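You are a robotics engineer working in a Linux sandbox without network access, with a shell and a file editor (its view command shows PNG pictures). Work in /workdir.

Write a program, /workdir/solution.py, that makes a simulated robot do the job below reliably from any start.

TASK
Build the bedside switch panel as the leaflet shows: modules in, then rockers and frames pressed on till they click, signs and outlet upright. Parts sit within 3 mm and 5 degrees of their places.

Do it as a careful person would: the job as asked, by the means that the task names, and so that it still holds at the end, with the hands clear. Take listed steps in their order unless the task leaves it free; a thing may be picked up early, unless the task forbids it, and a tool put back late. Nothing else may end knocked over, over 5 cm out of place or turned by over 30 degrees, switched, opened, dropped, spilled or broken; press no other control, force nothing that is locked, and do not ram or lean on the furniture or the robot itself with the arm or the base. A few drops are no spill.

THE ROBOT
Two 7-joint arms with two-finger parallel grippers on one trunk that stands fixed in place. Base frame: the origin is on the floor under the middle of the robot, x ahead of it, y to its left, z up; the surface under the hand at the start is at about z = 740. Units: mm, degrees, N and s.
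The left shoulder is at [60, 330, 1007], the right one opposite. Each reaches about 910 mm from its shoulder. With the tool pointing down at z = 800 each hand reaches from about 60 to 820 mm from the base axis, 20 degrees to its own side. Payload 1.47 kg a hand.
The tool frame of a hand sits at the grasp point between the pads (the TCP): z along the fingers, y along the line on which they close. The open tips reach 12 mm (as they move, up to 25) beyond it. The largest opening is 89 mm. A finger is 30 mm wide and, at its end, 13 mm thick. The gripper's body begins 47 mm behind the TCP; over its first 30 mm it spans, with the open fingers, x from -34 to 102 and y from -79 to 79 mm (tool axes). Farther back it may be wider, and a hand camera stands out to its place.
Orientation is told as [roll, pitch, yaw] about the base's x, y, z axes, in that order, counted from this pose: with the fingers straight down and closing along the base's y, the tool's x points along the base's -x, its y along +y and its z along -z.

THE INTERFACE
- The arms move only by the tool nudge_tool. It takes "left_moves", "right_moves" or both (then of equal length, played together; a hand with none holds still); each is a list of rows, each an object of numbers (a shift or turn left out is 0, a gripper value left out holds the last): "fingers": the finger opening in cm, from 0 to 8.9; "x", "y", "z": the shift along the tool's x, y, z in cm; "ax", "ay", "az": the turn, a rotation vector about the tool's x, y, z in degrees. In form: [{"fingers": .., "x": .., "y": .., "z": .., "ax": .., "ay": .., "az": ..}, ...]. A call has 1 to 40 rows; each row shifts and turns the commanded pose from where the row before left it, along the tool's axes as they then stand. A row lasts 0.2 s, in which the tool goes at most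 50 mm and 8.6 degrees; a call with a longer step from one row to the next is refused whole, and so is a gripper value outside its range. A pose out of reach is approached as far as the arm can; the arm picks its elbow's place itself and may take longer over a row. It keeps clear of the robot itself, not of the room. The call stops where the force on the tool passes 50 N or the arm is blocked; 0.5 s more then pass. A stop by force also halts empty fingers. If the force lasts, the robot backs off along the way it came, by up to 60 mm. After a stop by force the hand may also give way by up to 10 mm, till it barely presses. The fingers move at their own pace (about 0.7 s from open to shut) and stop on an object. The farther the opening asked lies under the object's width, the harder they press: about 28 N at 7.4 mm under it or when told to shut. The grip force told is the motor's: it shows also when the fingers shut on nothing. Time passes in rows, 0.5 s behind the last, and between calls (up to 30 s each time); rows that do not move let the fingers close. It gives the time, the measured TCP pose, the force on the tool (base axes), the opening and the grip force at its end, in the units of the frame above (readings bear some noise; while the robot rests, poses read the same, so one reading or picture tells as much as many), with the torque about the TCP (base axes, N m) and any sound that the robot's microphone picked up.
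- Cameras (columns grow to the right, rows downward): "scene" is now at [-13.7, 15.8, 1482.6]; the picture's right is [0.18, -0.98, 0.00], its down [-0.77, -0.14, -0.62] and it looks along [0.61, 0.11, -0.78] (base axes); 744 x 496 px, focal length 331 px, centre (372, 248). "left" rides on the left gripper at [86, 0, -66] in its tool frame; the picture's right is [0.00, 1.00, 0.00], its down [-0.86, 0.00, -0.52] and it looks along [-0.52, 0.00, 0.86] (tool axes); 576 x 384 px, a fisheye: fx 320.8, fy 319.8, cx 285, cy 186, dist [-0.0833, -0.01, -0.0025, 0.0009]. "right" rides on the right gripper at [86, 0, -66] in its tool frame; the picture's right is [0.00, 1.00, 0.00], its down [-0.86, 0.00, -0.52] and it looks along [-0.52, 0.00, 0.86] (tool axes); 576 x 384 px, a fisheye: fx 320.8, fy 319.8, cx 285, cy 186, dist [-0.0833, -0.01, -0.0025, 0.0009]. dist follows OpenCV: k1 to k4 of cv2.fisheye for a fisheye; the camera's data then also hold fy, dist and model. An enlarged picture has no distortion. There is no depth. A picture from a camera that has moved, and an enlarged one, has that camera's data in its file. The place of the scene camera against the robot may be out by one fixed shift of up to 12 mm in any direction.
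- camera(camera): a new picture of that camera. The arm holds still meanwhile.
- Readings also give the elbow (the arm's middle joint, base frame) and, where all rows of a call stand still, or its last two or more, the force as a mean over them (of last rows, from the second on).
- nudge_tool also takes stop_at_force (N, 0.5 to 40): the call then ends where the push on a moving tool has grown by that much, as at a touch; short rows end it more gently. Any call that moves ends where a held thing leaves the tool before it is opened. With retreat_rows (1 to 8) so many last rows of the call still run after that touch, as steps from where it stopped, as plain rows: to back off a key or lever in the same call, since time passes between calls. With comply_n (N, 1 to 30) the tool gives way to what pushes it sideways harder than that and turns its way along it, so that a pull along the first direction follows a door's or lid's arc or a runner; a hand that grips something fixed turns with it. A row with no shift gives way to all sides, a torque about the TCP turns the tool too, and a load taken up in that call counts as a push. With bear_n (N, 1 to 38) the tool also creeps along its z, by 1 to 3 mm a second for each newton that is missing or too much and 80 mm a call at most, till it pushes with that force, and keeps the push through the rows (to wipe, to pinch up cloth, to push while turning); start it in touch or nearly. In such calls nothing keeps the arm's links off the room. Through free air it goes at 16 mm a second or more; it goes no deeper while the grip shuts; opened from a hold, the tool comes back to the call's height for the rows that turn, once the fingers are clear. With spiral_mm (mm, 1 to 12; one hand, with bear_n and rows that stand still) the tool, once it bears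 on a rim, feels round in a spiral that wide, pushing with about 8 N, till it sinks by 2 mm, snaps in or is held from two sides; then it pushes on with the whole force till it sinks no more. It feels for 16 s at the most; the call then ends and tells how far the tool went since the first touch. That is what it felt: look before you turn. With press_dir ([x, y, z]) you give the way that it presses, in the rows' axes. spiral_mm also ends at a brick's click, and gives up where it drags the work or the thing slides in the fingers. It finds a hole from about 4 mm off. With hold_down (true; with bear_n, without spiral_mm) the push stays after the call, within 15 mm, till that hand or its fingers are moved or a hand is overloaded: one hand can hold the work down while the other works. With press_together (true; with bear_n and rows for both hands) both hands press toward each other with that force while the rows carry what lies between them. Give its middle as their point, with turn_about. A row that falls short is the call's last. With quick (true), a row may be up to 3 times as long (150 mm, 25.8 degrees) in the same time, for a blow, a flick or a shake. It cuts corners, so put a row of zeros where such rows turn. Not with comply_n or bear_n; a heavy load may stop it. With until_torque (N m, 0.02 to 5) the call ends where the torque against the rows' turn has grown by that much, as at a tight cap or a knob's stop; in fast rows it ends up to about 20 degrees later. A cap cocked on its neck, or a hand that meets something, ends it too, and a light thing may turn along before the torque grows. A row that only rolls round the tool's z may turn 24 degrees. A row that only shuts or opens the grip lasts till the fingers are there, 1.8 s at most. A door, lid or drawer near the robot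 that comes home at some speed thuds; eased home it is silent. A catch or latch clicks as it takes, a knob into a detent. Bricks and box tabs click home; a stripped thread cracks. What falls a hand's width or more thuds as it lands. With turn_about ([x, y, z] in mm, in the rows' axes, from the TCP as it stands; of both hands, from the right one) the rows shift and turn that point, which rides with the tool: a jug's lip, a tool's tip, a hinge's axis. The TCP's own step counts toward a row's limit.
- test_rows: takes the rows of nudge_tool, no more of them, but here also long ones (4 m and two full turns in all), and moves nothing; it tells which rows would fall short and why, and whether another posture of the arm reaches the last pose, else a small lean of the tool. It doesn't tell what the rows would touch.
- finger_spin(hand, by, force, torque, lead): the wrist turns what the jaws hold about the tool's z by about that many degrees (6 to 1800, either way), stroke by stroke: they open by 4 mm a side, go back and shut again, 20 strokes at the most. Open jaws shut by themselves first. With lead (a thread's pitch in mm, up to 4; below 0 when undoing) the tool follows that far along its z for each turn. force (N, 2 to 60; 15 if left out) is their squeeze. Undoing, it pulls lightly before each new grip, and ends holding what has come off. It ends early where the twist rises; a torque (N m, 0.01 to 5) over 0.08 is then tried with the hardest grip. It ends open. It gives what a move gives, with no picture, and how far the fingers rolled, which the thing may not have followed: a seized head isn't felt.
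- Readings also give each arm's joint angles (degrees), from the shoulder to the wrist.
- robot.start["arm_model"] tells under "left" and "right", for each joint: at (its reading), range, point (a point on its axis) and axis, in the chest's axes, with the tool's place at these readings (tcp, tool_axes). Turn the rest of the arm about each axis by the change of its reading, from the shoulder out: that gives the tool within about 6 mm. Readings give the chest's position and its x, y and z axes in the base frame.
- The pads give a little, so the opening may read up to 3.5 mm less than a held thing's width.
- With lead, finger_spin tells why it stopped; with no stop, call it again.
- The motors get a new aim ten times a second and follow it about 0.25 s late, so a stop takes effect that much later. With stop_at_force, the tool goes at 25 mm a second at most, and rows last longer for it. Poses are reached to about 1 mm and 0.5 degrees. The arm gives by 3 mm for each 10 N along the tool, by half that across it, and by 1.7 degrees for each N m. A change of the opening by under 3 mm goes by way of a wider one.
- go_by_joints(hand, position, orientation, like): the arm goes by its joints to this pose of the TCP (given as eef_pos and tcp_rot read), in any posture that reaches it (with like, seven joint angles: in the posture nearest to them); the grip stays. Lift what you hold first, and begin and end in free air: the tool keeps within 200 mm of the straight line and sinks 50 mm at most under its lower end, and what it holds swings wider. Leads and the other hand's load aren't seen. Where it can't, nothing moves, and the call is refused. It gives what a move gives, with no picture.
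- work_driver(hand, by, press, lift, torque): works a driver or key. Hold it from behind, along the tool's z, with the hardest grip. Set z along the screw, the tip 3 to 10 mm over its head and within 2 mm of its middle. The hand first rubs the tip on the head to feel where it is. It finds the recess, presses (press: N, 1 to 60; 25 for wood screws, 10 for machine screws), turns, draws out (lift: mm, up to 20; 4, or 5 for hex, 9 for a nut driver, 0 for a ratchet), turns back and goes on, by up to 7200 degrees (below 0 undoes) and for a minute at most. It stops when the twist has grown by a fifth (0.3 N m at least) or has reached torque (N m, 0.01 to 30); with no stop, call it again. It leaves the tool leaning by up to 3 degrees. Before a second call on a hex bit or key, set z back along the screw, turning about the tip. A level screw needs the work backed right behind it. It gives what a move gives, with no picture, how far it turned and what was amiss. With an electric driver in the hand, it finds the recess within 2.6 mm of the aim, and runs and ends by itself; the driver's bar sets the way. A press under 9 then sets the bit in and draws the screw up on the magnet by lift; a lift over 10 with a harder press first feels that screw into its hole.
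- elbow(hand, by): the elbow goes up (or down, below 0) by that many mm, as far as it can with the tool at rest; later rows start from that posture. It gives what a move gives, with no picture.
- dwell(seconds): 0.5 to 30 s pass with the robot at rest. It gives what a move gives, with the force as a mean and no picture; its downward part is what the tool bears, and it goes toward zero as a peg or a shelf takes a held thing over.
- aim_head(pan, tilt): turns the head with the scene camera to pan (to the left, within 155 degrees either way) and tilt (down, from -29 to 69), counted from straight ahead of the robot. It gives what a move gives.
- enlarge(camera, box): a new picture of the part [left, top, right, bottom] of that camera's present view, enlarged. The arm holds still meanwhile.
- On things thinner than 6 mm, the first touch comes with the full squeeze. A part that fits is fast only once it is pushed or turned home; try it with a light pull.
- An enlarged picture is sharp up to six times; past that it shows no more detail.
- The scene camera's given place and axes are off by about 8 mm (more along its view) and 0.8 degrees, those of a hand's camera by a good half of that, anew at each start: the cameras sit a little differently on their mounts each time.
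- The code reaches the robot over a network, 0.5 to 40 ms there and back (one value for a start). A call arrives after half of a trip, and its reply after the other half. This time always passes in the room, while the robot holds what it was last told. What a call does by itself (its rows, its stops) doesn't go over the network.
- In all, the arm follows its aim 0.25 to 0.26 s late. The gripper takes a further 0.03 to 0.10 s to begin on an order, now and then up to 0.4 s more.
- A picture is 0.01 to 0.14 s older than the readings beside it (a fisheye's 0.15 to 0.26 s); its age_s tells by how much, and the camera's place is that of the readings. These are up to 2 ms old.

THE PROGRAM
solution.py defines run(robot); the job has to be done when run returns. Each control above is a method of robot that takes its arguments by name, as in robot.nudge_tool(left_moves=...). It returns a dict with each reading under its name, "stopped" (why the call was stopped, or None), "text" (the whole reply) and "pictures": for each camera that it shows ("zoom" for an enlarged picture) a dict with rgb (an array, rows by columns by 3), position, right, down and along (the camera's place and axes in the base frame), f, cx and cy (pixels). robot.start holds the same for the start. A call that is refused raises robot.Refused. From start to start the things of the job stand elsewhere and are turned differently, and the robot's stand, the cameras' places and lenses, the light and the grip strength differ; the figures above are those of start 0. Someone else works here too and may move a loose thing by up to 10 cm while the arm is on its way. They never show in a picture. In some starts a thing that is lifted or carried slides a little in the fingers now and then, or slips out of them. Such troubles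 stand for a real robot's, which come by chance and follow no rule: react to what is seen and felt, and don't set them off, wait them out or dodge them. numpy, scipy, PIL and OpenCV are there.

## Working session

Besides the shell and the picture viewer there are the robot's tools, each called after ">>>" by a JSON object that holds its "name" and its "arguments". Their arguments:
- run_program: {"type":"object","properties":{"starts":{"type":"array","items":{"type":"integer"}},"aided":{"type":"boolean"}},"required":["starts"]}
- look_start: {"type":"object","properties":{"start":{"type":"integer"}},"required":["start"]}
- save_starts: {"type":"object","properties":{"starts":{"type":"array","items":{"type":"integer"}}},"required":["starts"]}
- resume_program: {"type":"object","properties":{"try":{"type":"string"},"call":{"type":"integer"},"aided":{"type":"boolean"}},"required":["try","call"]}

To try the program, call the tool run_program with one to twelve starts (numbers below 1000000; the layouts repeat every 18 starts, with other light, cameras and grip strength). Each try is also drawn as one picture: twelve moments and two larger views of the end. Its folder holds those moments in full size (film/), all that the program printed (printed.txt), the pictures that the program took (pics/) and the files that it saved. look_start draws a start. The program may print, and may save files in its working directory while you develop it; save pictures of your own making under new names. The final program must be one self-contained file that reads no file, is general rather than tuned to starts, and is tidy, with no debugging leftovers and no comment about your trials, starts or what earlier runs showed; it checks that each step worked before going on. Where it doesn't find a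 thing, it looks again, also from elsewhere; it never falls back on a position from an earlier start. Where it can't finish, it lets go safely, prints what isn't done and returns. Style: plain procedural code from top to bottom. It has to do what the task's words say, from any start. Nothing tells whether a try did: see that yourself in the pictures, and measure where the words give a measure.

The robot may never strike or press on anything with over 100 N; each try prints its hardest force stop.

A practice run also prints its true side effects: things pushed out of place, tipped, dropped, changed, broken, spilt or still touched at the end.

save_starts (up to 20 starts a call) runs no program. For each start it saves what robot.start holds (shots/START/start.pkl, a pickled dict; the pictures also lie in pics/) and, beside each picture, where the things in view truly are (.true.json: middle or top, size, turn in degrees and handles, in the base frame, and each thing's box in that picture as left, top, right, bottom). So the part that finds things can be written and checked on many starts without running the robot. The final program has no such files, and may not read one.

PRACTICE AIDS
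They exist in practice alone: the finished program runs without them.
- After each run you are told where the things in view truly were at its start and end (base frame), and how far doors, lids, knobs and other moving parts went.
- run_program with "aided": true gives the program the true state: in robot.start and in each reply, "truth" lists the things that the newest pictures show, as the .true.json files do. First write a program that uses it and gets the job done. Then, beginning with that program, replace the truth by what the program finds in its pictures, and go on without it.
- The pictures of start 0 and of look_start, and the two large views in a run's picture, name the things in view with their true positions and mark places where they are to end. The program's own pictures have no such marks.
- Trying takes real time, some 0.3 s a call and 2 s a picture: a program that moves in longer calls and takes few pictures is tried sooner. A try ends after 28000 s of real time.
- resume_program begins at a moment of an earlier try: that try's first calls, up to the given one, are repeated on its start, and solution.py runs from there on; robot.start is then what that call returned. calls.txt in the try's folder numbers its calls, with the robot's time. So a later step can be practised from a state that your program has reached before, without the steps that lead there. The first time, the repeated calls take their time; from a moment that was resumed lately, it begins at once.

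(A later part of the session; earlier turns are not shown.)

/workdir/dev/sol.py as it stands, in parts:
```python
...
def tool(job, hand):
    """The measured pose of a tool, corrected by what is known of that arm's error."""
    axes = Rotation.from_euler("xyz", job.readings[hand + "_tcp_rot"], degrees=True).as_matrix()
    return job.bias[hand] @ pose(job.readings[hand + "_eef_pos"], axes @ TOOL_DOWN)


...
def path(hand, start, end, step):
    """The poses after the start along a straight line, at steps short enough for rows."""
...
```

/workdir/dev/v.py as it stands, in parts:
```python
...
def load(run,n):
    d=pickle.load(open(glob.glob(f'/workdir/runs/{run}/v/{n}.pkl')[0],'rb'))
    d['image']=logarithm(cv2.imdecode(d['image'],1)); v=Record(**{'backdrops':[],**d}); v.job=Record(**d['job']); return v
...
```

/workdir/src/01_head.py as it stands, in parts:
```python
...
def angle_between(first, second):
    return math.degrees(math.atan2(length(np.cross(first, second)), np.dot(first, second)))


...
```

```bash
cd /workdir; cat src/08*.py src/09*.py
```

```text
# ---------------------------------------------------------------- handling

CARRY_HEIGHT = 816.0
NOTHING = np.zeros((0, 3))


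def overhang(at, load=NOTHING):
    """How far the fingers, or the corners of what they hold, hang under the TCP."""
    return -(np.concatenate([corners(finger_blocks(50, 50)), load]) @ at[2, :3]).min()


def raised(at, height):
    return shifted(at, Z * max(height - at[2, 3], 0))


def route(job, hand, start, target, height):
    """Poses by which a tool crosses from over one pose to over another, clear of the leaflet.

    If it is much tilted at an end it crosses higher, since the arm then changes its posture and dips."""
    steep = max(start[2, 2], target[2, 2]) > -0.85
    first, last = (raised(at, height + 60 * steep) for at in (start, target))
    leaflet, back = [(job.leaflet, [LEAFLET_BODY])], -100 * job.mat[:3, 1]
    wanted = min(gaps(np.array([first, last]), PALM, leaflet).min() - 2, 25)
    for stops in ([], [shifted(first, back)], [shifted(last, back)], [shifted(first, back), shifted(last, back)]):
        way = [first, *stops, last]
        if gaps(np.concatenate([path(hand, *leg, 30) for leg in zip(way, way[1:])]), PALM, leaflet).min() > wanted:
            break
    return way


def holding(job, hand, width):
    return abs(opening_of(job, hand) - width) < 3.6


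def travel(job, hand, target, load=NOTHING):
    """Takes a tool, open or with a load, to a pose or as near over it as is safe. Tells whether it got there."""
    width = opening_of(job, hand) if len(load) else WIDEST
    for _ in range(3):
        height = CARRY_HEIGHT + max(overhang(job.aim[hand], load), overhang(target, load))
        first, *way = route(job, hand, job.aim[hand], target, height)
        if not alike(first, job.aim[hand], 3, 1):
            glide(job, hand, first, step=25)
        if not len(load) and opening_of(job, hand) < WIDEST - 3:
            set_fingers(job, hand, WIDEST)
        for stop in way:
            if holding(job, hand, width):
                swing(job, hand, stop)
        end = raised(target, height)
        if holding(job, hand, width) and end[2, 3] < way[-1][2, 3] - 1 and alike(tool(job, hand), way[-1], 30, 10):
            glide(job, hand, end, step=25)
        if not holding(job, hand, width):
            return False
        if alike(tool(job, hand), end, 5, 3):
            return True
    job.out_of_reach[hand].append(target)
    return False


def lower(job, hand, target, step=5.0, force=6.0):
    """Goes down to a pose, or till the tool meets something. Gives the height that is left."""
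    glide(job, hand, target, step=step, stop_at_force=force)
    return tool(job, hand)[2, 3] - target[2, 3]


def rise(job, hand, height, step=15.0):
    """Straight up. After a push the aim of the arm lies deeper than the tool, so it may take a second go."""
    goal = tool(job, hand)[2, 3] + height
    for _ in range(3):
        job.aim[hand] = tool(job, hand)
        if goal - job.aim[hand][2, 3] > 4:
            glide(job, hand, shifted(job.aim[hand], Z * (goal - job.aim[hand][2, 3])), step=step)


def rest(job):
    if job.hand:
        travel(job, job.hand, rest_pose(job.hand))
        job.hand = None


def take_over(job, hand):
    if job.hand != hand:
        rest(job)
        job.hand = hand


def over_grip(plan):
    """Where a hand waits to look at the part that it is about to take: drawn back, and with its camera not low."""
    tilt = math.degrees(math.asin(plan.grip[2, 0]))
    tips = plan.grip @ pose(Z * 20, turn(Y * -min(tilt, 0)))
    return shifted(tips @ pose(Z * -105), Z * 85 * (1 - math.cos(math.radians(max(tilt, 0)))))


def overlook(job, spot, distance, roll=0):
    """A hand and a pose for it from which its camera looks down on a spot."""
    def merit(hand, at, tilt):
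        room = gaps(at[None], PALM, [(job.leaflet, [LEAFLET_BODY])])[0]
        return (max(ease(job, hand, at[None])[0], -9) - 9 * (room < 15) - abs(tilt - 20) / 50
                - length(spot - SHOULDERS[hand]) / 1000 - abs(posture(hand, at)[1] - roll) / 60)

    choices = [(hand, tool_pose(hand, spot, own_roll) @ pose(axes=turn(Y * tilt)) @ pose(Z * -distance), tilt)
               for hand in SIDES for tilt in (20, 5, 35) for own_roll in (roll, roll - 60, roll + 60)]
    return max(choices, key=lambda one: merit(*one))[:2]


def forget(job, part):
    job.loose = [one for one in job.loose if one is not part]


def examine(job, part, plan=None):
    """Measures a part from where a plan starts and, in doubt, from other sides. Forgets it if it is not there."""
    start, hint = part.at, None
    for roll in (0, 45, -45):
        hand, hover = (plan.hand, over_grip(plan)) if plan and not roll else overlook(job, middle_of(part), 130, roll)
        take_over(job, hand)
        travel(job, hand, hover)
        found = inspect(job, hand, part)
        likely = found.quality > 0.3 and found.quality + found.agreement > 1.05
        if beyond_doubt(found) or likely and hint and alike(found.at, hint.at, 3, 8):
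            part.kind, part.at, part.sure, part.fallen = found.kind, found.at, True, False
            return True
        if likely:
            hint, part.at = found, found.at
        elif roll and not hint:
            break
    job.phantoms += [] if part.sure else [(part.kind, start)]
    forget(job, part)
    return False


def take(job, part, plan):
    """Grips a part as planned. Gives its pose in the tool's frame, or None with the hand clear again."""
    hand, grip = plan.hand, plan.grip
    clear = max(PANEL_TOP + 14 - grip[2, 3] + overhang(grip), 18)
    glide(job, hand, shifted(grip, Z * (clear + 8)), opening=plan.opening)
    settle(job, hand, shifted(grip, Z * clear), 1.2)
    if plan.opening - plan.width < 6 and lower(job, hand, shifted(grip, Z * 17)) < 3:
        settle(job, hand, shifted(grip, Z * 15), 0.5)
    if plan.slim:
        lower(job, hand, shifted(grip, Z * 3))
        lower(job, hand, shifted(grip, Z * -3), 1.0, 4.0)
        glide(job, hand, shifted(job.aim[hand], Z * 1.5))
    else:
        lower(job, hand, grip)
    if tool(job, hand)[2, 3] - grip[2, 3] < 3.5:
        set_fingers(job, hand, plan.width - SQUEEZE)
        if holding(job, hand, plan.width):
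            held = inverse(tool(job, hand)) @ grip @ plan.held
            held[1, 3] = plan.held[1, 3]
            return held
        set_fingers(job, hand, plan.opening)
    rise(job, hand, 40)
    part.failures.append(grip)
    return None


def mark_dropped(job, hand, part):
    """Notes that a part has left the fingers and has to be looked for under them."""
    below = moved(tool(job, hand), Z * 20)
    part.at = levelled(pose(below), ground(job, below))
    part.fallen = True
    print("Slipped out of the fingers:", part.kind)


def put_down(job, part, seat, plan):
    """Sets a held part down on the mat, where planned or, if something is in the way, elsewhere."""
    thing, hand = SHAPES[part.kind], plan.hand
    for attempt in range(4):
        arrived = travel(job, hand, plan.end, moved(plan.held, thing.corners))
        left = lower(job, hand, shifted(plan.end, Z * 6)) + 6 if arrived else math.inf
        if left < 8:
            lower(job, hand, shifted(plan.end, Z * -6), 2.0, 4.0)
        if not holding(job, hand, plan.width):
            return mark_dropped(job, hand, part)
        if left < 8 or attempt == 3:
            break
        job.blocked.append((plan.rest, thing.hull))
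        plan = next(put_downs(job, surroundings(job, part), part, seat, plan), plan)
    set_fingers(job, hand, plan.opening + 4 * (plan.opening < 80))
    part.at, part.failures = plan.rest, []
    rise(job, hand, 35)


def line_up(job, hand, part, seat, plan):
    """Brings a held part just over its seat by sight. Gives the seat's pose, or None if the part cannot go in so."""
    thing = SHAPES[part.kind]
    for look in range(4):
        guess = tool(job, hand) @ plan.held
        view = hand_view(job, hand, moved(guess, thing.middle), 340 if thing.family == "frame" else 280)
        at = sight_held(view, thing, guess)
        if at is None and not among(seat, job.unseen):
            job.unseen.append(seat)
            return None
        at = guess if at is None else at
        plan.held = inverse(tool(job, hand)) @ at
        view.screens.append((at, thing.hull))
        place = sight_seat(job, view, seat)
        if place is None:
            job.panel_lost = True
            return None
        fingers = corners(finger_blocks(plan.width, plan.width)[::2])
        tips = moved(inverse(plan.held), fingers[fingers[:, 2] > 0])
        crowded = seat.offset and tips[:, 0].mean() * np.sign(seat.offset) < abs(seat.offset) - 4
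        if at[:3, 0] @ place[:3, 0] < 0 or crowded or tips[:, 2].min() + seat.at[2, 3] < -1.5:
            return None
        miss = inverse(place) @ at
        job.miss = miss  # DEBUG
        aligned = length(miss[:2, 3]) < 0.3 + 0.2 * look and length(turn_vector(miss)) < 1.5
        if aligned and miss[2, 3] < seat.guided + 3.2:
            break
        target = place @ pose(Z * (seat.guided + 2)) @ inverse(plan.held)
        aside = shifted(target, place[:3, 0] * np.sign(seat.offset) * 2.5 * (thing.family == "rocker"))
        if miss[2, 3] > seat.guided + 10:
            glide(job, hand, shifted(aside, Z * 20))
            if lower(job, hand, shifted(aside, Z * 4)) > 3:
                return None
        if miss[2, 3] > seat.guided + 3 and not alike(aside, target, 1, 1):
            settle(job, hand, aside, 1.0)
        settle(job, hand, target, 0.35)
        if not holding(job, hand, plan.width):
            return None
    return place


def press_home(job, hand, part, seat, plan, place):
    """Lowers a lined-up part into its seat, feeling for it if need be. Tells whether it got home.

    A frame that is down around the rockers is not worked about, since that pops them off."""
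    home, snaps = place @ inverse(plan.held), job.snaps

    def gap():
        return (tool(job, hand) - home)[2, 3]

    def is_home():
        if seat.clicks and job.snaps > snaps:
            return gap() < 5
        return gap() < {"rocker": -math.inf, "frame": 1.5}.get(SHAPES[part.kind].family, 3.5)

    def sink():
        lower(job, hand, shifted(job.aim[hand], Z * (-gap() - 2.5)), 1.5 if seat.clicks else 2.5)

    sink()
    for force, options in ((6, {}), (8, {"spiral_mm": 2.5}), (14, {})):
        before = gap()
        if not is_home() and holding(job, hand, plan.width):
            bear(job, hand, force, **options)
            if not is_home() and 2 < gap() < before - 2.5:
                sink()
    drag = (tool(job, hand) - home)[:3, 3] * (X + Y)
    if is_home() and length(drag) > 2.5:
        job.panel = shifted(job.panel, drag)
    return is_home()


def press_on(job, seat):
    """Presses on a part that lies at its place: with both fingers on a frame, with one edge of them on a rocker."""
    opening, tilt, edge = (58, 0, 0) if seat.kind == "frame" else (0, 10, 14)
    top = job.panel @ seat.at @ pose(2 * SHAPES[seat.kind].middle)
    tips = pose(axes=TOOL_DOWN @ turn(Y * tilt)) @ pose((edge, 0, -fingertip(opening)))
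    choices = [(hand, top @ pose(axes=turn(Z * roll)) @ tips) for hand in SIDES for roll in (0, 180)]
    hand, touch = max(choices, key=lambda one: (ease(job, one[0], one[1][None]) - twist(job, one[0], one[1][None]))[0])
    take_over(job, hand)
    if travel(job, hand, touch):
        snaps = job.snaps
        set_fingers(job, hand, opening)
        settle(job, hand, shifted(touch, Z * 12), 0.8)
        lower(job, hand, shifted(touch, Z * -3), 1.5, 4.0)
        if job.snaps == snaps:
            bear(job, hand, 10)
        rise(job, hand, 25)


def all_fast(job, seats):
    """Whether, by the sounds heard, as many catches hold as these seats have."""
    return job.snaps - job.pops >= sum(seat.clicks for seat in seats)


def make_fast(job, last):
    """Presses on rockers and frames, from the one put on last outward, till all are fast. Tells whether they are."""
    seats = [seat for seat in job.done + [last] if seat.clicks]
    for seat in sorted(seats, key=lambda seat: abs(seat.at[0, 3] - last.at[0, 3]) + 40 * (seat.kind == "frame")):
        if not all_fast(job, seats):
            press_on(job, seat)
    return all_fast(job, seats)


def sits_well(job, seat):
    """Whether the view from the working hand shows a module at its place in the panel."""
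    thing = SHAPES[seat.kind]
    view = hand_view(job, job.hand, moved(job.panel @ seat.at, thing.middle + Z * 10))
    fingers, view.screens = view.screens, view.screens + [(job.panel @ seat.at, thing.hull)]
    place = sight_seat(job, view, seat)
    if place is None:
        return False
    view.screens = fingers + [(place @ inverse(seat.at), assembly(job).blocks)]
    at = fit(thing, place, [view], (2, 1.2, 0.8, 0.5), (1, 1, 2, 1, 1, 1), pose(Z * 30))
    job.miss, job.note = inverse(place) @ at, agreement(view, thing, at, 0.7)  # DEBUG
    return alike(at @ pose(Z * 30), place @ pose(Z * 30), 2.2, 4) and agreement(view, thing, at, 0.7) > 0.75


def found_seated(job, seat):
    """Whether a part that left the fingers sits in its seat after all: it snapped in, or two views of three show it."""
    if seat.clicks:
        return all_fast(job, job.done + [seat])
    verdicts = []
    for roll in (0, 70, -70):
        if len(verdicts) < 2 or verdicts[0] != verdicts[1]:
            hand, hover = overlook(job, (job.panel @ seat.at)[:3, 3] + Z * 30, 90, roll)
            take_over(job, hand)
            travel(job, hand, hover)
            verdicts.append(sits_well(job, seat))
    return verdicts[-1]


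def mark_done(job, part, seat):
    forget(job, part)
    job.done.append(seat)


def put_in(job, part, seat, plan):
    """Takes a held part to its seat and puts it in; if that fails, the part is set down on the mat."""
    thing, hand = SHAPES[part.kind], plan.hand
    if travel(job, hand, job.panel @ seat.at @ inverse(plan.held), moved(plan.held, thing.corners)):
        for _ in range(3):
            place = line_up(job, hand, part, seat, plan) if holding(job, hand, plan.width) else None
            if place is None:
                break
            over, snaps = job.aim[hand], job.snaps
            if press_home(job, hand, part, seat, plan, place):
                part.at, part.fallen, snapped = job.panel @ seat.at, True, job.snaps > snaps
                set_fingers(job, hand, plan.width + 12)
                rise(job, hand, 14, 7)
                rise(job, hand, 32)
                if (make_fast(job, seat) or snapped) if seat.clicks else sits_well(job, seat):
                    mark_done(job, part, seat)
                return
            rise(job, hand, max(over[2, 3] + 3 - tool(job, hand)[2, 3], 6), 4)
    if not holding(job, hand, plan.width):
        return mark_dropped(job, hand, part)
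    part.failures.append(plan.grip)
    plan.up, plan.tilt = Z, min(set_downs(thing, plan.held, Z) or [(0, 0)], key=lambda one: one[1])[0]
    back = changed(plan, end=plan.grip, rest=part.at)
    put_down(job, part, seat, next(put_downs(job, surroundings(job, part), part, seat, plan), back))


# ---------------------------------------------------------------- the job

def get_bearings(job):
    """Finds the panel, calibrates the cameras on it, and finds the mat, the leaflet and the parts."""
    call(job, "aim_head", pan=5, tilt=55)
    view = head_view(job)
    seen = panel_from_afar(view)
    if seen is None:
        return False
    job.panel = levelled(seen, PANEL_TOP)
    for hand in SIDES:
        own = calibrate(job, hand)
        swing(job, hand, rest_pose(hand))
        if own is None or hand != "left" and not alike(own, job.panel, 14, 1.5):
            return False
        job.panel = levelled(own, PANEL_TOP) if hand == "left" else job.panel
        change = job.panel @ inverse(own)
        job.bias[hand], job.aim[hand] = change @ job.bias[hand], change @ job.aim[hand]
    eye = job.panel @ inverse(seen) @ view.eye
    job.mount["scene"], view.eye = job.mount["scene"] @ inverse(view.eye) @ eye, eye
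    view.white = job.white["scene"] = rail_colour(view, job.panel)
    job.mat = find_mat(view, job.panel)
    job.leaflet = find_leaflet(view, job.mat)
    search(job, lambda: not missing_kinds(job), view, False)
    return True


def overview(job):
    """A view from the head with the arms at rest; it also tells where the panel is if that has been lost."""
    rest(job)
    view = head_view(job)
    seen = panel_from_afar(view)
    if seen is not None and (job.panel_lost or not alike(seen, job.panel, 12, 3)):
        job.panel, job.panel_lost = levelled(seen, PANEL_TOP), False
    return view


def search(job, content, view, fallen=True):
    """Takes stock from a view of the head and then, till content, from the hands over place after place."""
    leads = take_stock(job, view, fallen)[:3]
    tour = [(-330, -80), (-380, 170), (-130, 170), (-80, -80), (80, -80), (330, -80), (380, 170), (130, 170)]
    seen = []
    for spot in leads + list(moved(job.mat, np.c_[tour, np.zeros(len(tour))])):
        if not content() and all(length(spot - other) > 70 for other in seen):
            seen.append(spot)
            hand, target = overlook(job, spot, 230)
            take_over(job, hand)
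            if travel(job, hand, target):
                take_stock(job, hand_view(job, hand, spot, 384), True)


def candidate(job, seat):
    """The part to fetch for a seat: parts and seats of a kind are paired from left to right."""
    def leftward(at):
        return moved(inverse(job.panel), at[:3, 3])[0]

    parts = sorted((part for part in job.loose if part.kind == seat.kind), key=lambda part: leftward(part.at))
    if not parts:
        kinds = [part.kind for part in job.loose]
        spare = [part for part in job.loose if kinds.count(part.kind) > due_kinds(job).count(part.kind)]
        doubtful = [part for part in spare if not (part.sure and face_up(part))]
        return next((part for part in doubtful if seat.kind in look_alikes(job, part)), None)
    before = sum(one.kind == seat.kind and one.at[0, 3] < seat.at[0, 3] and not is_done(job, one)
                 for step in LEAFLET_STEPS for one in step)
    return parts[min(before, len(parts) - 1)]


def find_part(job, seat):
    """Gives a part for a seat. If none is known, it is looked for on the table and then on the panel."""
    if candidate(job, seat) is None:
        search(job, lambda: candidate(job, seat), overview(job))
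    for bay in sorted(BAYS, key=lambda x: abs(x - seat.at[0, 3])):
        if candidate(job, seat) is None:
            job.loose.append(Record(kind=seat.kind, at=job.panel @ pose(X * bay), sure=False, fallen=True, failures=[]))
            examine(job, job.loose[-1])
    return candidate(job, seat)


def approach(job, part, seat, only_aside=False):
    """Takes a hand over a part, measures it, and gives the plan for it; None if it is gone or cannot be taken."""
    kind = part.kind
    plan = None if part.fallen else choose_plan(job, part, seat, only_aside)
    for look in range(4):
        if not examine(job, part, plan) or part.kind != kind:
            return None
        plan = choose_plan(job, part, seat, only_aside)
        if plan is None or plan.hand == job.hand and alike(over_grip(plan), job.aim[job.hand], 45, 35):
            return plan
        if plan.hand == job.hand and look > 0 and travel(job, plan.hand, over_grip(plan)):
            return plan
    return None


def make_room(job, part):
    """Moves the nearest neighbour of a part that cannot be taken."""
    for other in sorted(job.loose, key=lambda one: length((one.at - part.at)[:3, 3]))[1:3]:
        seat = next(seat for step in LEAFLET_STEPS for seat in step if seat.kind == other.kind)
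        job.blocked.append((pose(part.at[:3, 3]), [block(130, 130, -30, -10)]))
        plan = approach(job, other, seat, True)
        if plan:
            plan.held = take(job, other, plan)
            if plan.held is not None:
                put_down(job, other, seat, plan)
                if other.fallen:
                    examine(job, other)
                return


def fill(job, seat):
    """Fetches a part for a seat and puts it in, by way of the mat where it has to be gripped anew."""
    part = None
    for _ in range(10):
        if job.panel_lost:
            overview(job)
        if not among(part, job.loose) or part.kind != seat.kind:
            part = find_part(job, seat)
        if (part is None or length((part.at - job.panel @ seat.at)[:2, 3]) < 45) and found_seated(job, seat):
            return mark_done(job, part, seat)
        if part is None:
            return
        kind, plan = part.kind, approach(job, part, seat)
        if kind != seat.kind and face_up(part):
            continue
        if plan:
            plan.held = take(job, part, plan)
            if plan.held is not None:
                deliver = put_in if plan.rest is None else put_down
                deliver(job, part, seat, plan)
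        elif among(part, job.loose) and part.kind == kind:
            make_room(job, part)
            part.failures = []
        if is_done(job, seat):
            return


def is_next(job, seat, step):
    """Whether a seat is empty, and no empty one beside it has to be filled first."""
    first = [one for one in step if seat.offset and not one.offset and abs(one.at[0, 3] - seat.at[0, 3]) < 35]
    return not is_done(job, seat) and all(is_done(job, one) for one in first)


def run(robot):
    cameras = (*SIDES, "scene")
    job = Record(robot=robot, readings=dict(robot.start), snaps=0, pops=0, hand=None, aim={},
                 loose=[], done=[], blocked=[], phantoms=[], unseen=[], panel_lost=False,
                 bias={hand: np.eye(4) for hand in SIDES}, out_of_reach={hand: [] for hand in SIDES},
                 mount={name: np.eye(4) for name in cameras}, white={name: np.zeros(3) for name in cameras})
    for hand in SIDES:
        job.aim[hand] = tool(job, hand)
        if not go_by_joints(job, hand, rest_pose(hand)):
            swing(job, hand, rest_pose(hand))
    if not any(get_bearings(job) for _ in range(3)):
        print("Not done: the panel was not found, so nothing was put in.")
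        return
    for step in LEAFLET_STEPS:
        for seat in step + step:
            if is_next(job, seat, step):
                fill(job, seat)
        if not all(is_done(job, seat) for seat in step):
            break
    rest(job)
    undone = due_kinds(job) + ["a rocker or frame that came loose"] * (not all_fast(job, job.done))
    print("Not done: " + ", ".join(undone) + "." if undone else "The panel is built.")
```

```bash
cd /workdir; ls runs | tail -12; cat dev/t47.py; cat dev/v.py; cat dev/ed.py; cat dev/t32.py; grep -n "plan\|NOTE" runs/030_start56/log.txt | tail -60 | cut -c1-200
```

```text
025_start46
025_start48
025_start51
025_start53
026_start42
027_start42
028_start42
029_start42
030_start56
030_start61
030_start64
030_start70
"""list examine sequences of fallen parts on/near the panel"""
from v import *
import os,re
for p in sorted(glob.glob('/workdir/runs/02[2-5]*/log.txt')+glob.glob('/workdir/runs/03*/log.txt')):
    run=p.split('/')[3]; seq=[]; out=[]
    for l in open(p):
        m=re.search(r'locate v (\d+) .* reach (14|15|80)',l)
        if m and int(m[1]) not in seq: seq.append(int(m[1]))
        if ' examine ' in l:
            if len(seq)>1:
                v=load(run,seq[0])
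                if inside(v.job.panel,PANEL_BODY,v.spot,5): out.append((seq,l.split('examine')[1][:44]))
            seq=[]
    for o in out[:14]: print(run,*o)
"""show stored views: v.py run n n n"""
from tools import *
def load(run,n):
    d=pickle.load(open(glob.glob(f'/workdir/runs/{run}/v/{n}.pkl')[0],'rb'))
    d['image']=logarithm(cv2.imdecode(d['image'],1)); v=Record(**{'backdrops':[],**d}); v.job=Record(**d['job']); return v
def locs(run):
    out=[]
    with open(f'/workdir/runs/{run}/v/locate.pkl','rb') as f:
        while True:
            try: out.append(pickle.load(f))
            except EOFError: return out
if __name__=='__main__':
    ims=[]
    for a in sys.argv[1:]:
        if not a.isdigit(): run=a; L=locs(run); continue
        v=load(run,a); im=rgb(v).copy()
        for l in L:
            if l[0]==int(a) and hasattr(l[-1],'at'): draw(im,v,SHAPES[l[-1].kind],l[-1].at,(255,0,255) if l[-1].quality>.4 else (0,255,255),r=.9)
        k=440/im.shape[0]; im=cv2.resize(im,None,fx=k,fy=k,interpolation=cv2.INTER_AREA)
        cv2.putText(im,f'{a} {v.by}',(3,14),0,.5,(255,255,0),1); ims.append(im)
    save('v.png',grid(ims,min(3,len(ims))))
def edit(p,*pairs):
    p='/workdir/'+p; s=open(p).read()
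    for a,b in zip(pairs[::2],pairs[1::2]):
        if isinstance(a,tuple):
            i=s.index(a[0]); j=s.index(a[1],i) if a[1] else len(s); s=s[:i]+b+s[j:]
        else:
            assert s.count(a)==1,(p,a,s.count(a)); s=s.replace(a,b)
    open(p,'w').write(s)
"""re-run inspect on stored views: t32.py run n n n  (part = the loose one nearest the spot)"""
from v import *
import sol
def redo(run,n,fallen=None,kind=None):
    v=load(run,n); job=v.job; job.readings={}
    part=min(job.loose,key=lambda p:length(moved(p.at,SHAPES[p.kind].middle)-v.spot))
    if fallen is not None: part.fallen=fallen
    sol.hand_view=lambda *a:v
    f=sol.locate; L=[]
    def g(*a): r=f(*a); L.append((a[4],r)); return r
    sol.locate=g; t=time.time(); r=sol.inspect(job,v.hand,part); sol.locate=f
    print(run,n,part.kind,'fallen'*part.fallen,f'{time.time()-t:.1f}s')
    for reach,x in L:
        if x.kind==part.kind or x is r: print('   *'[3*(x is r)],reach,x.kind,show(x.at),f'L{x.level:.0f} w{x.worth:.0f} q{x.quality:.2f} a{x.agreement:.2f}')
    return v,r
if __name__=='__main__':
    ims=[]; fallen=None
    for a in sys.argv[1:]:
        if a=='F': fallen=True; continue
        if not a.isdigit(): run=a; continue
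        v,r=redo(run,a,fallen); im=rgb(v).copy(); v.backdrops=[]; v.screens=[]; draw(im,v,SHAPES[r.kind],r.at,r=1.1)
        k=440/im.shape[0]; im=cv2.resize(im,None,fx=k,fy=k,interpolation=cv2.INTER_AREA); cv2.putText(im,a,(3,14),0,.5,(255,255,0),1); ims.append(im)
    save('v.png',grid(ims,min(3,len(ims))))
524: 849.8 c580  plan narrow module left w48/58  roll-121 tilt-28 -> roll-16 tilt51 [530.5 -61.1 750. ] y-55 u[  0   0 100] 0.7s
525: 853.6 c582 NOTE refused left [ 424.7 -349.4  870. ] y177 u[   0    0 -100]
527: 855.1 c583 NOTE left hand out of reach, approached as far as the arm can: row 4 (row 4: the arm is stretch
528: 855.1 c583 NOTE refused left [ 424.7 -349.4  870. ] y177 u[   0    0 -100]
530: 855.9 c584 NOTE left hand out of reach, approached as far as the arm can: row 1 (row 1: the arm is stretch
531: 855.9 c584 NOTE refused left [ 424.7 -349.4  870. ] y177 u[   0    0 -100]
533: 856.6 c585 NOTE left hand out of reach, approached as far as the arm can: row 1 (row 1: the arm is stretch
534: 856.6 c585 NOTE travel failed left [ 424.7 -349.4  870. ] y177 u[   0    0 -100]
537: 857.6 c587  plan narrow module left w48/58  roll-121 tilt-28 -> roll-16 tilt51 [530.5 -61.1 750. ] y-55 u[  0   0 100] 0.7s
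538: 857.6 c587 NOTE refused left [ 424.8 -346.9  870.4] y176 u[   0   -2 -100]
540: 860.1 c588 NOTE left hand out of reach, approached as far as the arm can: row 1 (row 1: the arm is stretch
541: 860.1 c588 NOTE refused left [ 424.8 -346.9  870.4] y176 u[   0   -2 -100]
543: 860.9 c589 NOTE left hand out of reach, approached as far as the arm can: row 1 (row 1: the arm is stretch
544: 860.9 c589 NOTE refused left [ 424.8 -346.9  870.4] y176 u[   0   -2 -100]
546: 861.6 c590 NOTE left hand out of reach, approached as far as the arm can: row 1 (row 1: the arm is stretch
547: 861.6 c590 NOTE travel failed left [ 424.8 -346.9  870.4] y176 u[   0   -2 -100]
550: 862.6 c592  plan narrow module left w48/58  roll-121 tilt-28 -> roll-16 tilt51 [530.5 -61.1 750. ] y-55 u[  0   0 100] 0.7s
551: 862.6 c592 NOTE refused left [ 424.8 -347.1  870.4] y176 u[   0   -2 -100]
553: 865.2 c593 NOTE left hand out of reach, approached as far as the arm can: row 1 (row 1: the arm is stretch
554: 865.2 c593 NOTE refused left [ 424.8 -347.1  870.4] y176 u[   0   -2 -100]
556: 866.0 c594 NOTE left hand out of reach, approached as far as the arm can: row 1 (row 1: the arm is stretch
557: 866.0 c594 NOTE refused left [ 424.8 -347.1  870.4] y176 u[   0   -2 -100]
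559: 866.7 c595 NOTE left hand out of reach, approached as far as the arm can: row 1 (row 1: the arm is stretch
560: 866.7 c595 NOTE travel failed left [ 424.8 -347.1  870.4] y176 u[   0   -2 -100]
561: 866.7 c595 NOTE refused left [ 424.8 -347.1  870.4] y176 u[   0   -2 -100]
563: 867.4 c596 NOTE left hand out of reach, approached as far as the arm can: row 1 (row 1: the arm is stretch
564: 867.4 c596 NOTE refused left [ 424.8 -347.1  870.4] y176 u[   0   -2 -100]
566: 868.1 c597 NOTE left hand out of reach, approached as far as the arm can: row 1 (row 1: the arm is stretch
567: 868.1 c597 NOTE refused left [ 424.8 -347.1  870.4] y176 u[   0   -2 -100]
569: 868.9 c598 NOTE left hand out of reach, approached as far as the arm can: row 1 (row 1: the arm is stretch
570: 868.9 c598 NOTE travel failed left [ 424.8 -347.1  870.4] y176 u[   0   -2 -100]
573: 869.9 c600  plan narrow module left w48/58  roll-121 tilt-28 -> roll-16 tilt51 [530.5 -61.1 750. ] y-55 u[  0   0 100] 0.7s
574: 869.9 c600 NOTE refused left [ 425.  -347.2  870.4] y176 u[   0   -2 -100]
576: 872.4 c601 NOTE left hand out of reach, approached as far as the arm can: row 1 (row 1: the arm is stretch
577: 872.4 c601 NOTE refused left [ 425.  -347.2  870.4] y176 u[   0   -2 -100]
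579: 873.2 c602 NOTE left hand out of reach, approached as far as the arm can: row 1 (row 1: the arm is stretch
580: 873.2 c602 NOTE refused left [ 425.  -347.2  870.4] y176 u[   0   -2 -100]
582: 873.9 c603 NOTE left hand out of reach, approached as far as the arm can: row 1 (row 1: the arm is stretch
583: 873.9 c603 NOTE travel failed left [ 425.  -347.2  870.4] y176 u[   0   -2 -100]
584: 873.9 c603 NOTE refused left [ 425.  -347.2  870.4] y176 u[   0   -2 -100]
586: 874.6 c604 NOTE left hand out of reach, approached as far as the arm can: row 1 (row 1: the arm is stretch
587: 874.6 c604 NOTE refused left [ 425.  -347.2  870.4] y176 u[   0   -2 -100]
589: 875.4 c605 NOTE left hand out of reach, approached as far as the arm can: row 1 (row 1: the arm is stretch
590: 875.4 c605 NOTE refused left [ 425.  -347.2  870.4] y176 u[   0   -2 -100]
592: 876.1 c606 NOTE left hand out of reach, approached as far as the arm can: row 1 (row 1: the arm is stretch
593: 876.1 c606 NOTE travel failed left [ 425.  -347.2  870.4] y176 u[   0   -2 -100]
596: 877.1 c608  plan narrow module left w48/58  roll-121 tilt-28 -> roll-16 tilt51 [530.5 -61.1 750. ] y-55 u[  0   0 100] 0.7s
597: 877.1 c608 NOTE refused left [ 424.5 -346.6  870.5] y176 u[   0   -3 -100]
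599: 879.6 c609 NOTE left hand out of reach, approached as far as the arm can: row 1 (row 1: the arm is stretch
600: 879.6 c609 NOTE refused left [ 424.5 -346.6  870.5] y176 u[   0   -3 -100]
602: 880.3 c610 NOTE left hand out of reach, approached as far as the arm can: row 1 (row 1: the arm is stretch
603: 880.3 c610 NOTE refused left [ 424.5 -346.6  870.5] y176 u[   0   -3 -100]
605: 881.0 c611 NOTE left hand out of reach, approached as far as the arm can: row 1 (row 1: the arm is stretch
606: 881.0 c611 NOTE travel failed left [ 424.5 -346.6  870.5] y176 u[   0   -3 -100]
607: 881.0 c611 NOTE make room narrow module
608: 881.0 c611  plan frame right w12/22  roll-19 tilt0 -> roll-4 tilt-0 [495.8 -74.7 750. ] y120 u[  0   0 100] 1.6s
611: 895.0 c620  plan frame right w12/22  roll-6 tilt0 -> roll4 tilt-0 [531.9 -63.  750. ] y119 u[  0   0 100] 1.6s
614: 901.6 c623  plan frame right w12/22  roll-7 tilt0 -> roll4 tilt-0 [531.9 -63.  750. ] y119 u[  0   0 100] 1.8s
621: 921.9 c634  plan narrow module left w48/58  roll-121 tilt-28 -> roll15 tilt51 [ 335.5 -407.4  750. ] y-54 u[  0   0 100] 0.7s
622: 936.4 c643 NOTE refused left [ 424.5 -346.6  870.5] y176 u[   0   -3 -100]
```

```bash
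cd /workdir; grep -n " plan \|INJECT\|DROP\|take \|put down\|examine\|== " runs/030_start56/log.txt | head -120 | cut -c1-170 | tail -75; cat dev/tools.py; cat dev/t39.py dev/t40.py
```

```text
178: 367.4 c248  examine True narrow module [428.6  67.  758.4] y161 u[-91  42   6] moved [-3.8  1.9 -2.7]
179: 367.4 c248  plan narrow module left w48/58 slim roll15 tilt41 -> roll0 tilt-24 [396.6 200.  750. ] y147 u[  0   0 100] 3.0s
182: 385.6 c258  take False off [ 0.   1.4 38.1] op 58.0
183: 385.6 c258 NOTE take failed narrow module
184: 385.6 c258  plan narrow module left w48/58 slim roll15 tilt41 -> roll0 tilt-24 [396.6 200.  750. ] y147 u[  0   0 100] 2.5s
186: 393.6 c264  examine True narrow module [430.3  63.7 759.1] y132 u[-92  39   4] moved [ 1.7 -3.3  0.7]
187: 393.6 c264  plan narrow module left w48/58 slim roll17 tilt41 -> roll0 tilt-25 [396.6 199.9 750. ] y147 u[  0   0 100] 1.8s
190: 405.8 c272  take False off [ 0.6 -0.2 39.1] op 58.0
191: 405.8 c272 NOTE take failed narrow module
192: 405.8 c272  plan narrow module left w48/58 slim roll18 tilt54 -> roll0 tilt-22 [393.6 201.1 750. ] y147 u[  0   0 100] 5.0s
204: 416.7 c279  examine True narrow module [429.8  60.  759.5] y-157 u[-92  39   5] moved [-0.6 -3.6  0.5]
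205: 416.7 c279  plan narrow module right w48/58 slim roll112 tilt-27 -> roll16 tilt48 [532.8 197.7 750. ] y51 u[  0   0 100] 1.9s
207: 433.4 c288  examine True narrow module [430.8  59.1 758.4] y151 u[-92  38   6] moved [ 1.  -1.  -1.1]
208: 433.4 c288  plan narrow module right w48/58 slim roll111 tilt-27 -> roll-16 tilt48 [531.3 198.8 750. ] y21 u[  0   0 100] 1.9s
211: 446.4 c296  take False off [ 0.7  0.2 39. ] op 58.4
212: 446.4 c296 NOTE take failed narrow module
213: 446.4 c296  plan narrow module right w48/58 slim roll111 tilt-27 -> roll-16 tilt48 [531.3 198.8 750. ] y21 u[  0   0 100] 1.1s
215: 452.8 c302  examine True narrow module [429.8  54.8 758.4] y152 u[-93  37   6] moved [-1.  -4.3 -0.1]
216: 452.8 c302  plan narrow module left w48/58 slim roll20 tilt41 -> roll0 tilt-24 [396.7 200.  750. ] y147 u[  0   0 100] 1.5s
218: 469.5 c312  examine True narrow module [429.3  55.5 758.8] y143 u[-93  36   4] moved [-0.5  0.7  0.4]
219: 469.5 c312  plan narrow module left w48/58 slim roll20 tilt41 -> roll0 tilt-25 [396.6 199.9 750. ] y147 u[  0   0 100] 1.9s
222: 482.2 c320  take False off [-0.1  0.3 37.3] op 58.1
223: 482.2 c320 NOTE take failed narrow module
224: 482.2 c320  plan narrow module left w48/58 slim roll20 tilt41 -> roll0 tilt-25 [396.6 199.9 750. ] y147 u[  0   0 100] 1.6s
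226: 489.2 c326  examine True narrow module [429.1  54.4 759.2] y129 u[-94  35   4] moved [-0.2 -1.1  0.4]
227: 489.2 c326  plan narrow module left w48/58 slim roll20 tilt41 -> roll0 tilt-25 [396.6 199.9 750. ] y147 u[  0   0 100] 1.3s
230: 500.8 c334  take False off [ 0.   0.2 38.9] op 58.0
231: 500.8 c334 NOTE take failed narrow module
232: 500.8 c334  plan narrow module left w48/58 slim roll22 tilt54 -> roll0 tilt-22 [393.6 201.1 750. ] y147 u[  0   0 100] 3.3s
250: 514.3 c344  examine True narrow module [428.7  52.3 759.7] y-149 u[-93  35   4] moved [-0.4 -2.1  0.5]
251: 514.3 c344  plan narrow module right w48/58 slim roll114 tilt-27 -> roll-16 tilt49 [531.3 198.9 750. ] y21 u[  0   0 100] 2.3s
256: 531.0 c353  examine True narrow module [429.5  51.7 758.4] y153 u[-93  35   6] moved [ 0.7 -0.6 -1.4]
257: 531.0 c353  plan narrow module right w48/58 slim roll109 tilt27 -> roll-0 tilt24 [ 404.3 -351.8  759.5] y177 u[100  -4   0] 2.3s
260: 543.1 c359  take True off [ 1.3 -0.4  0. ] op 45.2
264: 544.2 c360 NOTE DROP narrow module [417.9  63.  824.8] y154 u[-49   0 -87]
265: 544.2 c360  put down narrow module [408.   63.1 750. ] y0 u[  0   0 100]
268: 551.1 c366  examine True narrow module [430.3  49.  760. ] y-75 u[-99  14   1] moved [ 22.3 -14.1  10. ]
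269: 551.1 c366  plan narrow module right w48/58  roll-55 tilt0 -> roll0 tilt1 [ 438.4 -351.   759.5] y87 u[-100    6    0] 0.9s
271: 567.0 c369  examine True narrow module [429.7  49.  758.2] y176 u[-99  14   8] moved [-0.6 -0.  -1.7]
272: 567.0 c369  plan narrow module right w48/58  roll-55 tilt0 -> roll0 tilt4 [ 438.4 -351.   759.5] y-89 u[-100    6    0] 0.7s
274: 574.8 c373  take True off [ 0.2 -0.4  0.3] op 48.6
278: 586.7 c380  put down narrow module [ 438.4 -351.   759.5] y-89 u[-100    6    0]
279: 586.7 c380  plan narrow module left w48/58  roll-121 tilt-28 -> roll-15 tilt54 [ 529.1 -276.8  750. ] y-67 u[  0   0 100] 0.3s
292: 603.6 c393  examine True narrow module [ 442.1 -350.8  758.5] y-176 u[-100    6    5] moved [ 3.8  0.3 -1. ]
293: 603.6 c393  plan narrow module left w48/58  roll-121 tilt-28 -> roll0 tilt51 [ 528.6 -277.1  750. ] y-52 u[  0   0 100] 0.4s
305: 610.7 c398  examine True narrow module [ 442.3 -350.5  758.5] y174 u[-100    5    5] moved [ 0.2  0.3 -0.1]
306: 610.7 c398  plan narrow module left w48/58  roll-121 tilt-28 -> roll0 tilt51 [ 528.6 -277.1  750. ] y-52 u[  0   0 100] 0.4s
328: 617.4 c406  examine True narrow module [ 442.  -350.6  758.7] y-171 u[-100    6    6] moved [-0.3 -0.1  0.2]
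329: 617.4 c406  plan narrow module left w48/58  roll-121 tilt-28 -> roll0 tilt51 [ 528.6 -277.1  750. ] y-52 u[  0   0 100] 0.4s
351: 624.5 c414  examine True narrow module [ 442.  -350.8  758.4] y177 u[-100    5    5] moved [-0.  -0.2 -0.3]
352: 624.5 c414  plan narrow module left w48/58  roll-121 tilt-28 -> roll0 tilt51 [ 528.6 -277.1  750. ] y-52 u[  0   0 100] 0.6s
364: 628.2 c417  plan purple rocker right w20/30  roll-55 tilt0 -> roll-0 tilt-0 [ 458.5 -218.4  750. ] y106 u[  0   0 100] 1.0s
366: 641.4 c426  examine True purple rocker [ 444.  -285.3  750. ] y41 u[  0   0 100] moved [-1.5 -0.6  0. ]
367: 641.4 c426  plan purple rocker right w20/30  roll-55 tilt0 -> roll0 tilt0 [ 458.5 -218.4  750. ] y106 u[  0   0 100] 0.8s
369: 651.5 c430  take True off [-0.1  0.4  1.2] op 19.6
373: 661.2 c436  put down purple rocker [ 458.5 -218.4  750. ] y106 u[  0   0 100]
374: 661.2 c436  plan narrow module left w48/58  roll-121 tilt-28 -> roll-15 tilt51 [ 529.4 -228.9  750. ] y-65 u[  0   0 100] 0.7s
386: 680.0 c450  examine True narrow module [ 442.3 -350.6  758.4] y178 u[-100    5    5] moved [0.4 0.2 0.1]
387: 680.0 c450  plan narrow module left w48/58  roll-121 tilt-28 -> roll-15 tilt51 [ 529.4 -228.9  750. ] y-65 u[  0   0 100] 0.7s
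399: 685.1 c455  examine True narrow module [ 441.9 -350.9  758.4] y177 u[-100    5    5] moved [-0.4 -0.3 -0. ]
400: 685.1 c455  plan narrow module left w48/58  roll-121 tilt-28 -> roll-15 tilt51 [ 529.4 -228.9  750. ] y-65 u[  0   0 100] 0.7s
422: 692.5 c463  examine True narrow module [ 442.3 -350.5  758.5] y173 u[-100    5    5] moved [0.3 0.3 0.1]
423: 692.5 c463  plan narrow module left w48/58  roll-121 tilt-28 -> roll-15 tilt51 [ 529.4 -228.9  750. ] y-65 u[  0   0 100] 0.7s
445: 699.7 c471  examine True narrow module [ 442.  -350.8  758.5] y-180 u[-100    6    5] moved [-0.2 -0.3  0. ]
446: 699.7 c471  plan narrow module left w48/58  roll-121 tilt-28 -> roll-15 tilt51 [ 529.4 -228.9  750. ] y-65 u[  0   0 100] 0.6s
458: 703.8 c474  plan yellow rocker right w20/30  roll-45 tilt0 -> roll0 tilt0 [ 530.4 -231.   750. ] y102 u[  0   0 100] 1.1s
460: 718.4 c483  examine True yellow rocker [ 510.3 -357.   750. ] y42 u[  0   0 100] moved [-0.9 -0.1 -0. ]
461: 718.4 c483  plan yellow rocker right w20/30  roll-44 tilt0 -> roll-0 tilt-0 [ 530.4 -231.   750. ] y102 u[  0   0 100] 1.1s
463: 730.0 c487  take True off [-0.1  0.1 -0.7] op 19.7
467: 739.5 c493  put down yellow rocker [ 530.4 -231.   750. ] y102 u[  0   0 100]
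468: 739.5 c493 == END narrow module False real 1366 cpu 195
469: 739.5 c493 == FILL narrow module 44.5
470: 739.5 c493  plan narrow module right w48/60  roll-25 tilt-0 -> roll49 tilt0 SEAT 0.3s
472: 743.8 c498  examine True narrow module [475.6 -72.8 750.1] y6 u[  0   0 100] moved [-0.4 -2.6  0.1]
473: 743.8 c498  plan narrow module right w48/60  roll-25 tilt-0 -> roll49 tilt0 SEAT 0.3s
import sys,glob,pickle,json,time
sys.path.insert(0,'/workdir/dev')
from sol import *
np.set_printoptions(suppress=True,precision=2,linewidth=170)
def scene(s):
    out,_=pickle.load(open(glob.glob(f'/workdir/runs/01[123]_start{s}/scene.pkl')[0],'rb'))
    tiles=out[1:]
    return stitched(view_of(out[0]),[view_of(t) for t in tiles])
def rgb(view,gain=0): return np.nan_to_num(np.exp(view.image+gain)-20).clip(0,255).astype(np.uint8)
def draw(im,view,thing,at,col=(255,0,255),k=1,r=1):
    ok=in_sight(view,thing,at,thing.points)
    for u in project(view,moved(at,thing.points[ok])): cv2.circle(im,tuple(np.round(((u+.5)*k-.5)*16).astype(int).clip(-1e6,1e6).astype(int).tolist()),int(r*16),col,-1,cv2.LINE_AA,4)
def save(name,im): cv2.imwrite('/workdir/pics/'+name,np.ascontiguousarray(im[...,::-1]))
def grid(ims,cols):
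    h=max(i.shape[0] for i in ims);w=max(i.shape[1] for i in ims); W=np.zeros((h*((len(ims)+cols-1)//cols),w*cols,3),np.uint8)
    for k,i in enumerate(ims): W[k//cols*h:k//cols*h+i.shape[0],k%cols*w:k%cols*w+i.shape[1]]=i
    return W
def truth(s):
    out=[]
    for c in ('scene','left','right'):
        for t in json.load(open(f'/workdir/shots/{s%18}/pics/000_{c}.true.json'))['things']:
            if not any(o['name']==t['name'] and o['centre']==t['centre'] for o in out): out.append(t)
    return out
def show(at): return f"{np.round(at[:3,3],1)} yaw {bearing(at[:3,0]):.1f} up {np.round(at[:3,2],2)}"
def aligned(s):
    v=scene(s); P,_=rough_panel(v)
    Q=fit(PANEL,P,[v],(8,6,4,3),(10,10,12,1,1,4)); Q=fit(PANEL,Q,[v],(2,1.5,1),(10,10,12,1,1,4))
    K=pose([Q[0,3],Q[1,3],PANEL_TOP],turn(Z*-90)); v.eye=K@inverse(Q)@v.eye
    return v,K
def lines_shape(lines,counts,blocks=()):
    P=[];W=[];S=[]
    for (a,b),n in zip(lines,counts):
        a=np.array(a,float);b=np.array(b,float)
        P+=[a+(b-a)*(k+.5)/n for k in range(n)];W+=[(b-a)/length(b-a)]*n;S+=[length(b-a)/n]*n
    return Record(points=np.array(P),ways=np.array(W),shares=np.array(S),blocks=np.array(blocks).reshape(-1,2,3),corners=np.zeros((1,3)))
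def rect(x0,x1,y0,y1,z): return [[(x0,y0,z),(x1,y0,z)],[(x0,y1,z),(x1,y1,z)],[(x0,y0,z),(x0,y1,z)],[(x1,y0,z),(x1,y1,z)]]
def fit_dims(fn,d0,cases,radii,sig=3,spacing=4):
    """fn(d)->(lines,blocks); cases=[(view,pose)] with fixed poses"""
    d=np.array(d0,float); counts=[max(1,round(length(np.subtract(b,a))/spacing)) for a,b in fn(d)[0]]
    for r in radii:
        sh=lines_shape(fn(d)[0],counts,fn(d)[1]); obs=[]
        for v,at in cases:
            p,n,w=match_edges(v,sh,at,r); idx=length(p[:,None]-sh.points).argmin(1) if len(p) else np.zeros(0,int); obs.append((idx,n,w))
        def res(e):
            P=lines_shape(fn(e)[0],counts).points
            return np.concatenate([((moved(at,P[i])-v.eye[:3,3])*n).sum(1)*np.sqrt(w/spacing) for (v,at),(i,n,w) in zip(cases,obs)]+[(e-d0)/sig*.2])
        d=least_squares(res,d,loss='cauchy',f_scale=r/3).x
    return d,np.median(np.abs(res(d)))
def prepared(s):
    v=scene(s); v.eye,K=pickle.load(open(f'/tmp/al{s}.pkl','rb'))
    pts=np.array([(x+dx,y,0.) for x in BAYS for y in (-30,30) for dx in (-20,0,20)])
    v.white=np.nanmedian(sample(v.image,project(v,moved(K,pts))[None])[0],0)
    return v,Record(panel=K,mat=K@pose((0,82.4,-28)))
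def logged(z): return Record(**{**z,'image':logarithm(z['image'])})
"""regression on the fallen-part views of injected runs: t39.py out.pkl half"""
from v import *
import sol,os,re
cv2.setNumThreads(1)
def cases():
    for run in sorted(os.path.basename(p) for p in glob.glob('/workdir/runs/02[3-9]_start*')+glob.glob('/workdir/runs/03*_start*') if os.path.exists(p+'/v')):
        log=open(f'/workdir/runs/{run}/log.txt').read()
        doubts=set(map(int,re.findall(r'NOTE doubt .* v (\d+)',log)))
        for n in sorted(int(os.path.basename(p)[:-4]) for p in glob.glob(f'/workdir/runs/{run}/v/[0-9]*.pkl')):
            d=pickle.load(open(f'/workdir/runs/{run}/v/{n}.pkl','rb'))
            if d['by']!='inspect': continue
            part=min(d['job']['loose'],key=lambda p:length(moved(p.at,SHAPES[p.kind].middle)-d['spot']))
            if part.fallen or n in doubts: yield run,n
def redo(run,n):
    v=load(run,n); job=v.job; job.readings={}
    part=min(job.loose,key=lambda p:length(moved(p.at,SHAPES[p.kind].middle)-v.spot))
    for p in job.loose: p.sure=True
    sol.hand_view=lambda *a:v
    t=time.process_time(); r=sol.inspect(job,v.hand,part); r.dt=time.process_time()-t; r.fallen=part.fallen; return r
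if __name__=='__main__':
    if not os.path.exists('/tmp/cases.pkl'): pickle.dump(list(cases()),open('/tmp/cases.pkl','wb'))
    C=pickle.load(open('/tmp/cases.pkl','rb')); h=int(sys.argv[2])
    if h<0: print(len(C)); sys.exit()
    pickle.dump({c:redo(*c) for c in C[h::2]},open(f'/tmp/{sys.argv[1]}{h}.pkl','wb'))
"""compare: t40.py a b"""
from v import *
A,B=({**pickle.load(open(f'/tmp/{n}0.pkl','rb')),**pickle.load(open(f'/tmp/{n}1.pkl','rb'))} for n in sys.argv[1:3])
mid=lambda r:moved(r.at,SHAPES[r.kind].middle)
f=lambda r:f"{mid(r).round().astype(int)} u{(r.at[2,:3]*100).round().astype(int)} w{r.worth:.0f} q{r.quality:.2f} a{r.agreement:.2f}{'*' if beyond_doubt(r) else ' '}"
print('sure',sum(map(beyond_doubt,A.values())),sum(map(beyond_doubt,B.values())),'of',len(A),'time',np.mean([r.dt for r in A.values()]).round(1),np.mean([r.dt for r in B.values()]).round(1))
for c in sorted(set(A)&set(B)):
    a,b=A[c],B[c]
    if not(beyond_doubt(a) and beyond_doubt(b) and length(mid(a)-mid(b))<3): print(c[0][4:],c[1],b.kind,'F'*b.fallen,f(a),'|',f(b))
```

```bash
cd /workdir/dev; cat > /tmp/a.py <<'E'
import sys; sys.path.insert(0,'/workdir/dev')
from v import *
for run,ns in (('030_start61',(51,52,53)),('030_start64',(55,56)),('023_start1',(24,25,51,52)),('023_start4',(35,36,54,55))):
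    for n in ns:
        v=load(run,n); d=v.eye[:3,3]-v.spot
        print(run,n,v.hand,d.round(),round(angle_between(d,Z)),'tilt',np.degrees(np.arcsin(v.tool[2,0])).round(),v.image.shape, round(v.f))
E
python3 /tmp/a.py; python3 v.py 030_start61 51 52 53 030_start64 55 56; python3 - <<'E'
import json
print(json.dumps(json.load(open('/workdir/shots/1/pics/000_scene.true.json'))['things'][:3])[:1500])
E
```

```text
030_start61 51 left [ 11. -13. 211.] 5 tilt 20.0 (576, 576, 3) 382
030_start61 52 left [ 16.  -1. 212.] 4 tilt 20.0 (576, 576, 3) 382
030_start61 53 left [ -1. -16. 211.] 4 tilt 20.0 (576, 576, 3) 382
030_start64 55 left [ 15.  -8. 217.] 4 tilt 20.0 (576, 576, 3) 382
030_start64 56 left [ 15.   4. 217.] 4 tilt 20.0 (576, 576, 3) 382
023_start1 24 right [ 13.  16. 214.] 6 tilt 20.0 (576, 576, 3) 382
023_start1 25 right [  1.  20. 215.] 5 tilt 20.0 (576, 576, 3) 382
023_start1 51 left [  9.  -7. 213.] 3 tilt 20.0 (576, 576, 3) 382
023_start1 52 left [ 12.   2. 213.] 3 tilt 20.0 (576, 576, 3) 382
023_start4 35 left [  9. -11. 207.] 4 tilt 20.0 (576, 576, 3) 382
023_start4 36 left [ 14.  -1. 207.] 4 tilt 20.0 (576, 576, 3) 382
023_start4 54 left [  8. -11. 207.] 4 tilt 20.0 (576, 576, 3) 382
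023_start4 55 left [ 14.  -1. 207.] 4 tilt 20.0 (576, 576, 3) 382
[{"name": "wide switch module", "centre": [763.0, 354.0, 757.0], "size": [30.0, 49.0, 34.0], "yaw": -74.0, "tilt": 0, "foot_top_z": [740.0, 774.0], "box": [297, 179, 308, 197]}, {"name": "wide switch module", "centre": [696.0, -160.0, 767.0], "size": [30.0, 49.0, 34.0], "yaw": -144.0, "tilt": 0, "foot_top_z": [750.0, 784.0], "box": [463, 213, 484, 232]}, {"name": "wide switch module", "centre": [440.0, 322.0, 767.0], "size": [30.0, 49.0, 34.0], "yaw": -92.0, "tilt": 0, "foot_top_z": [750.0, 784.0], "box": [266, 261, 285, 284]}]
```

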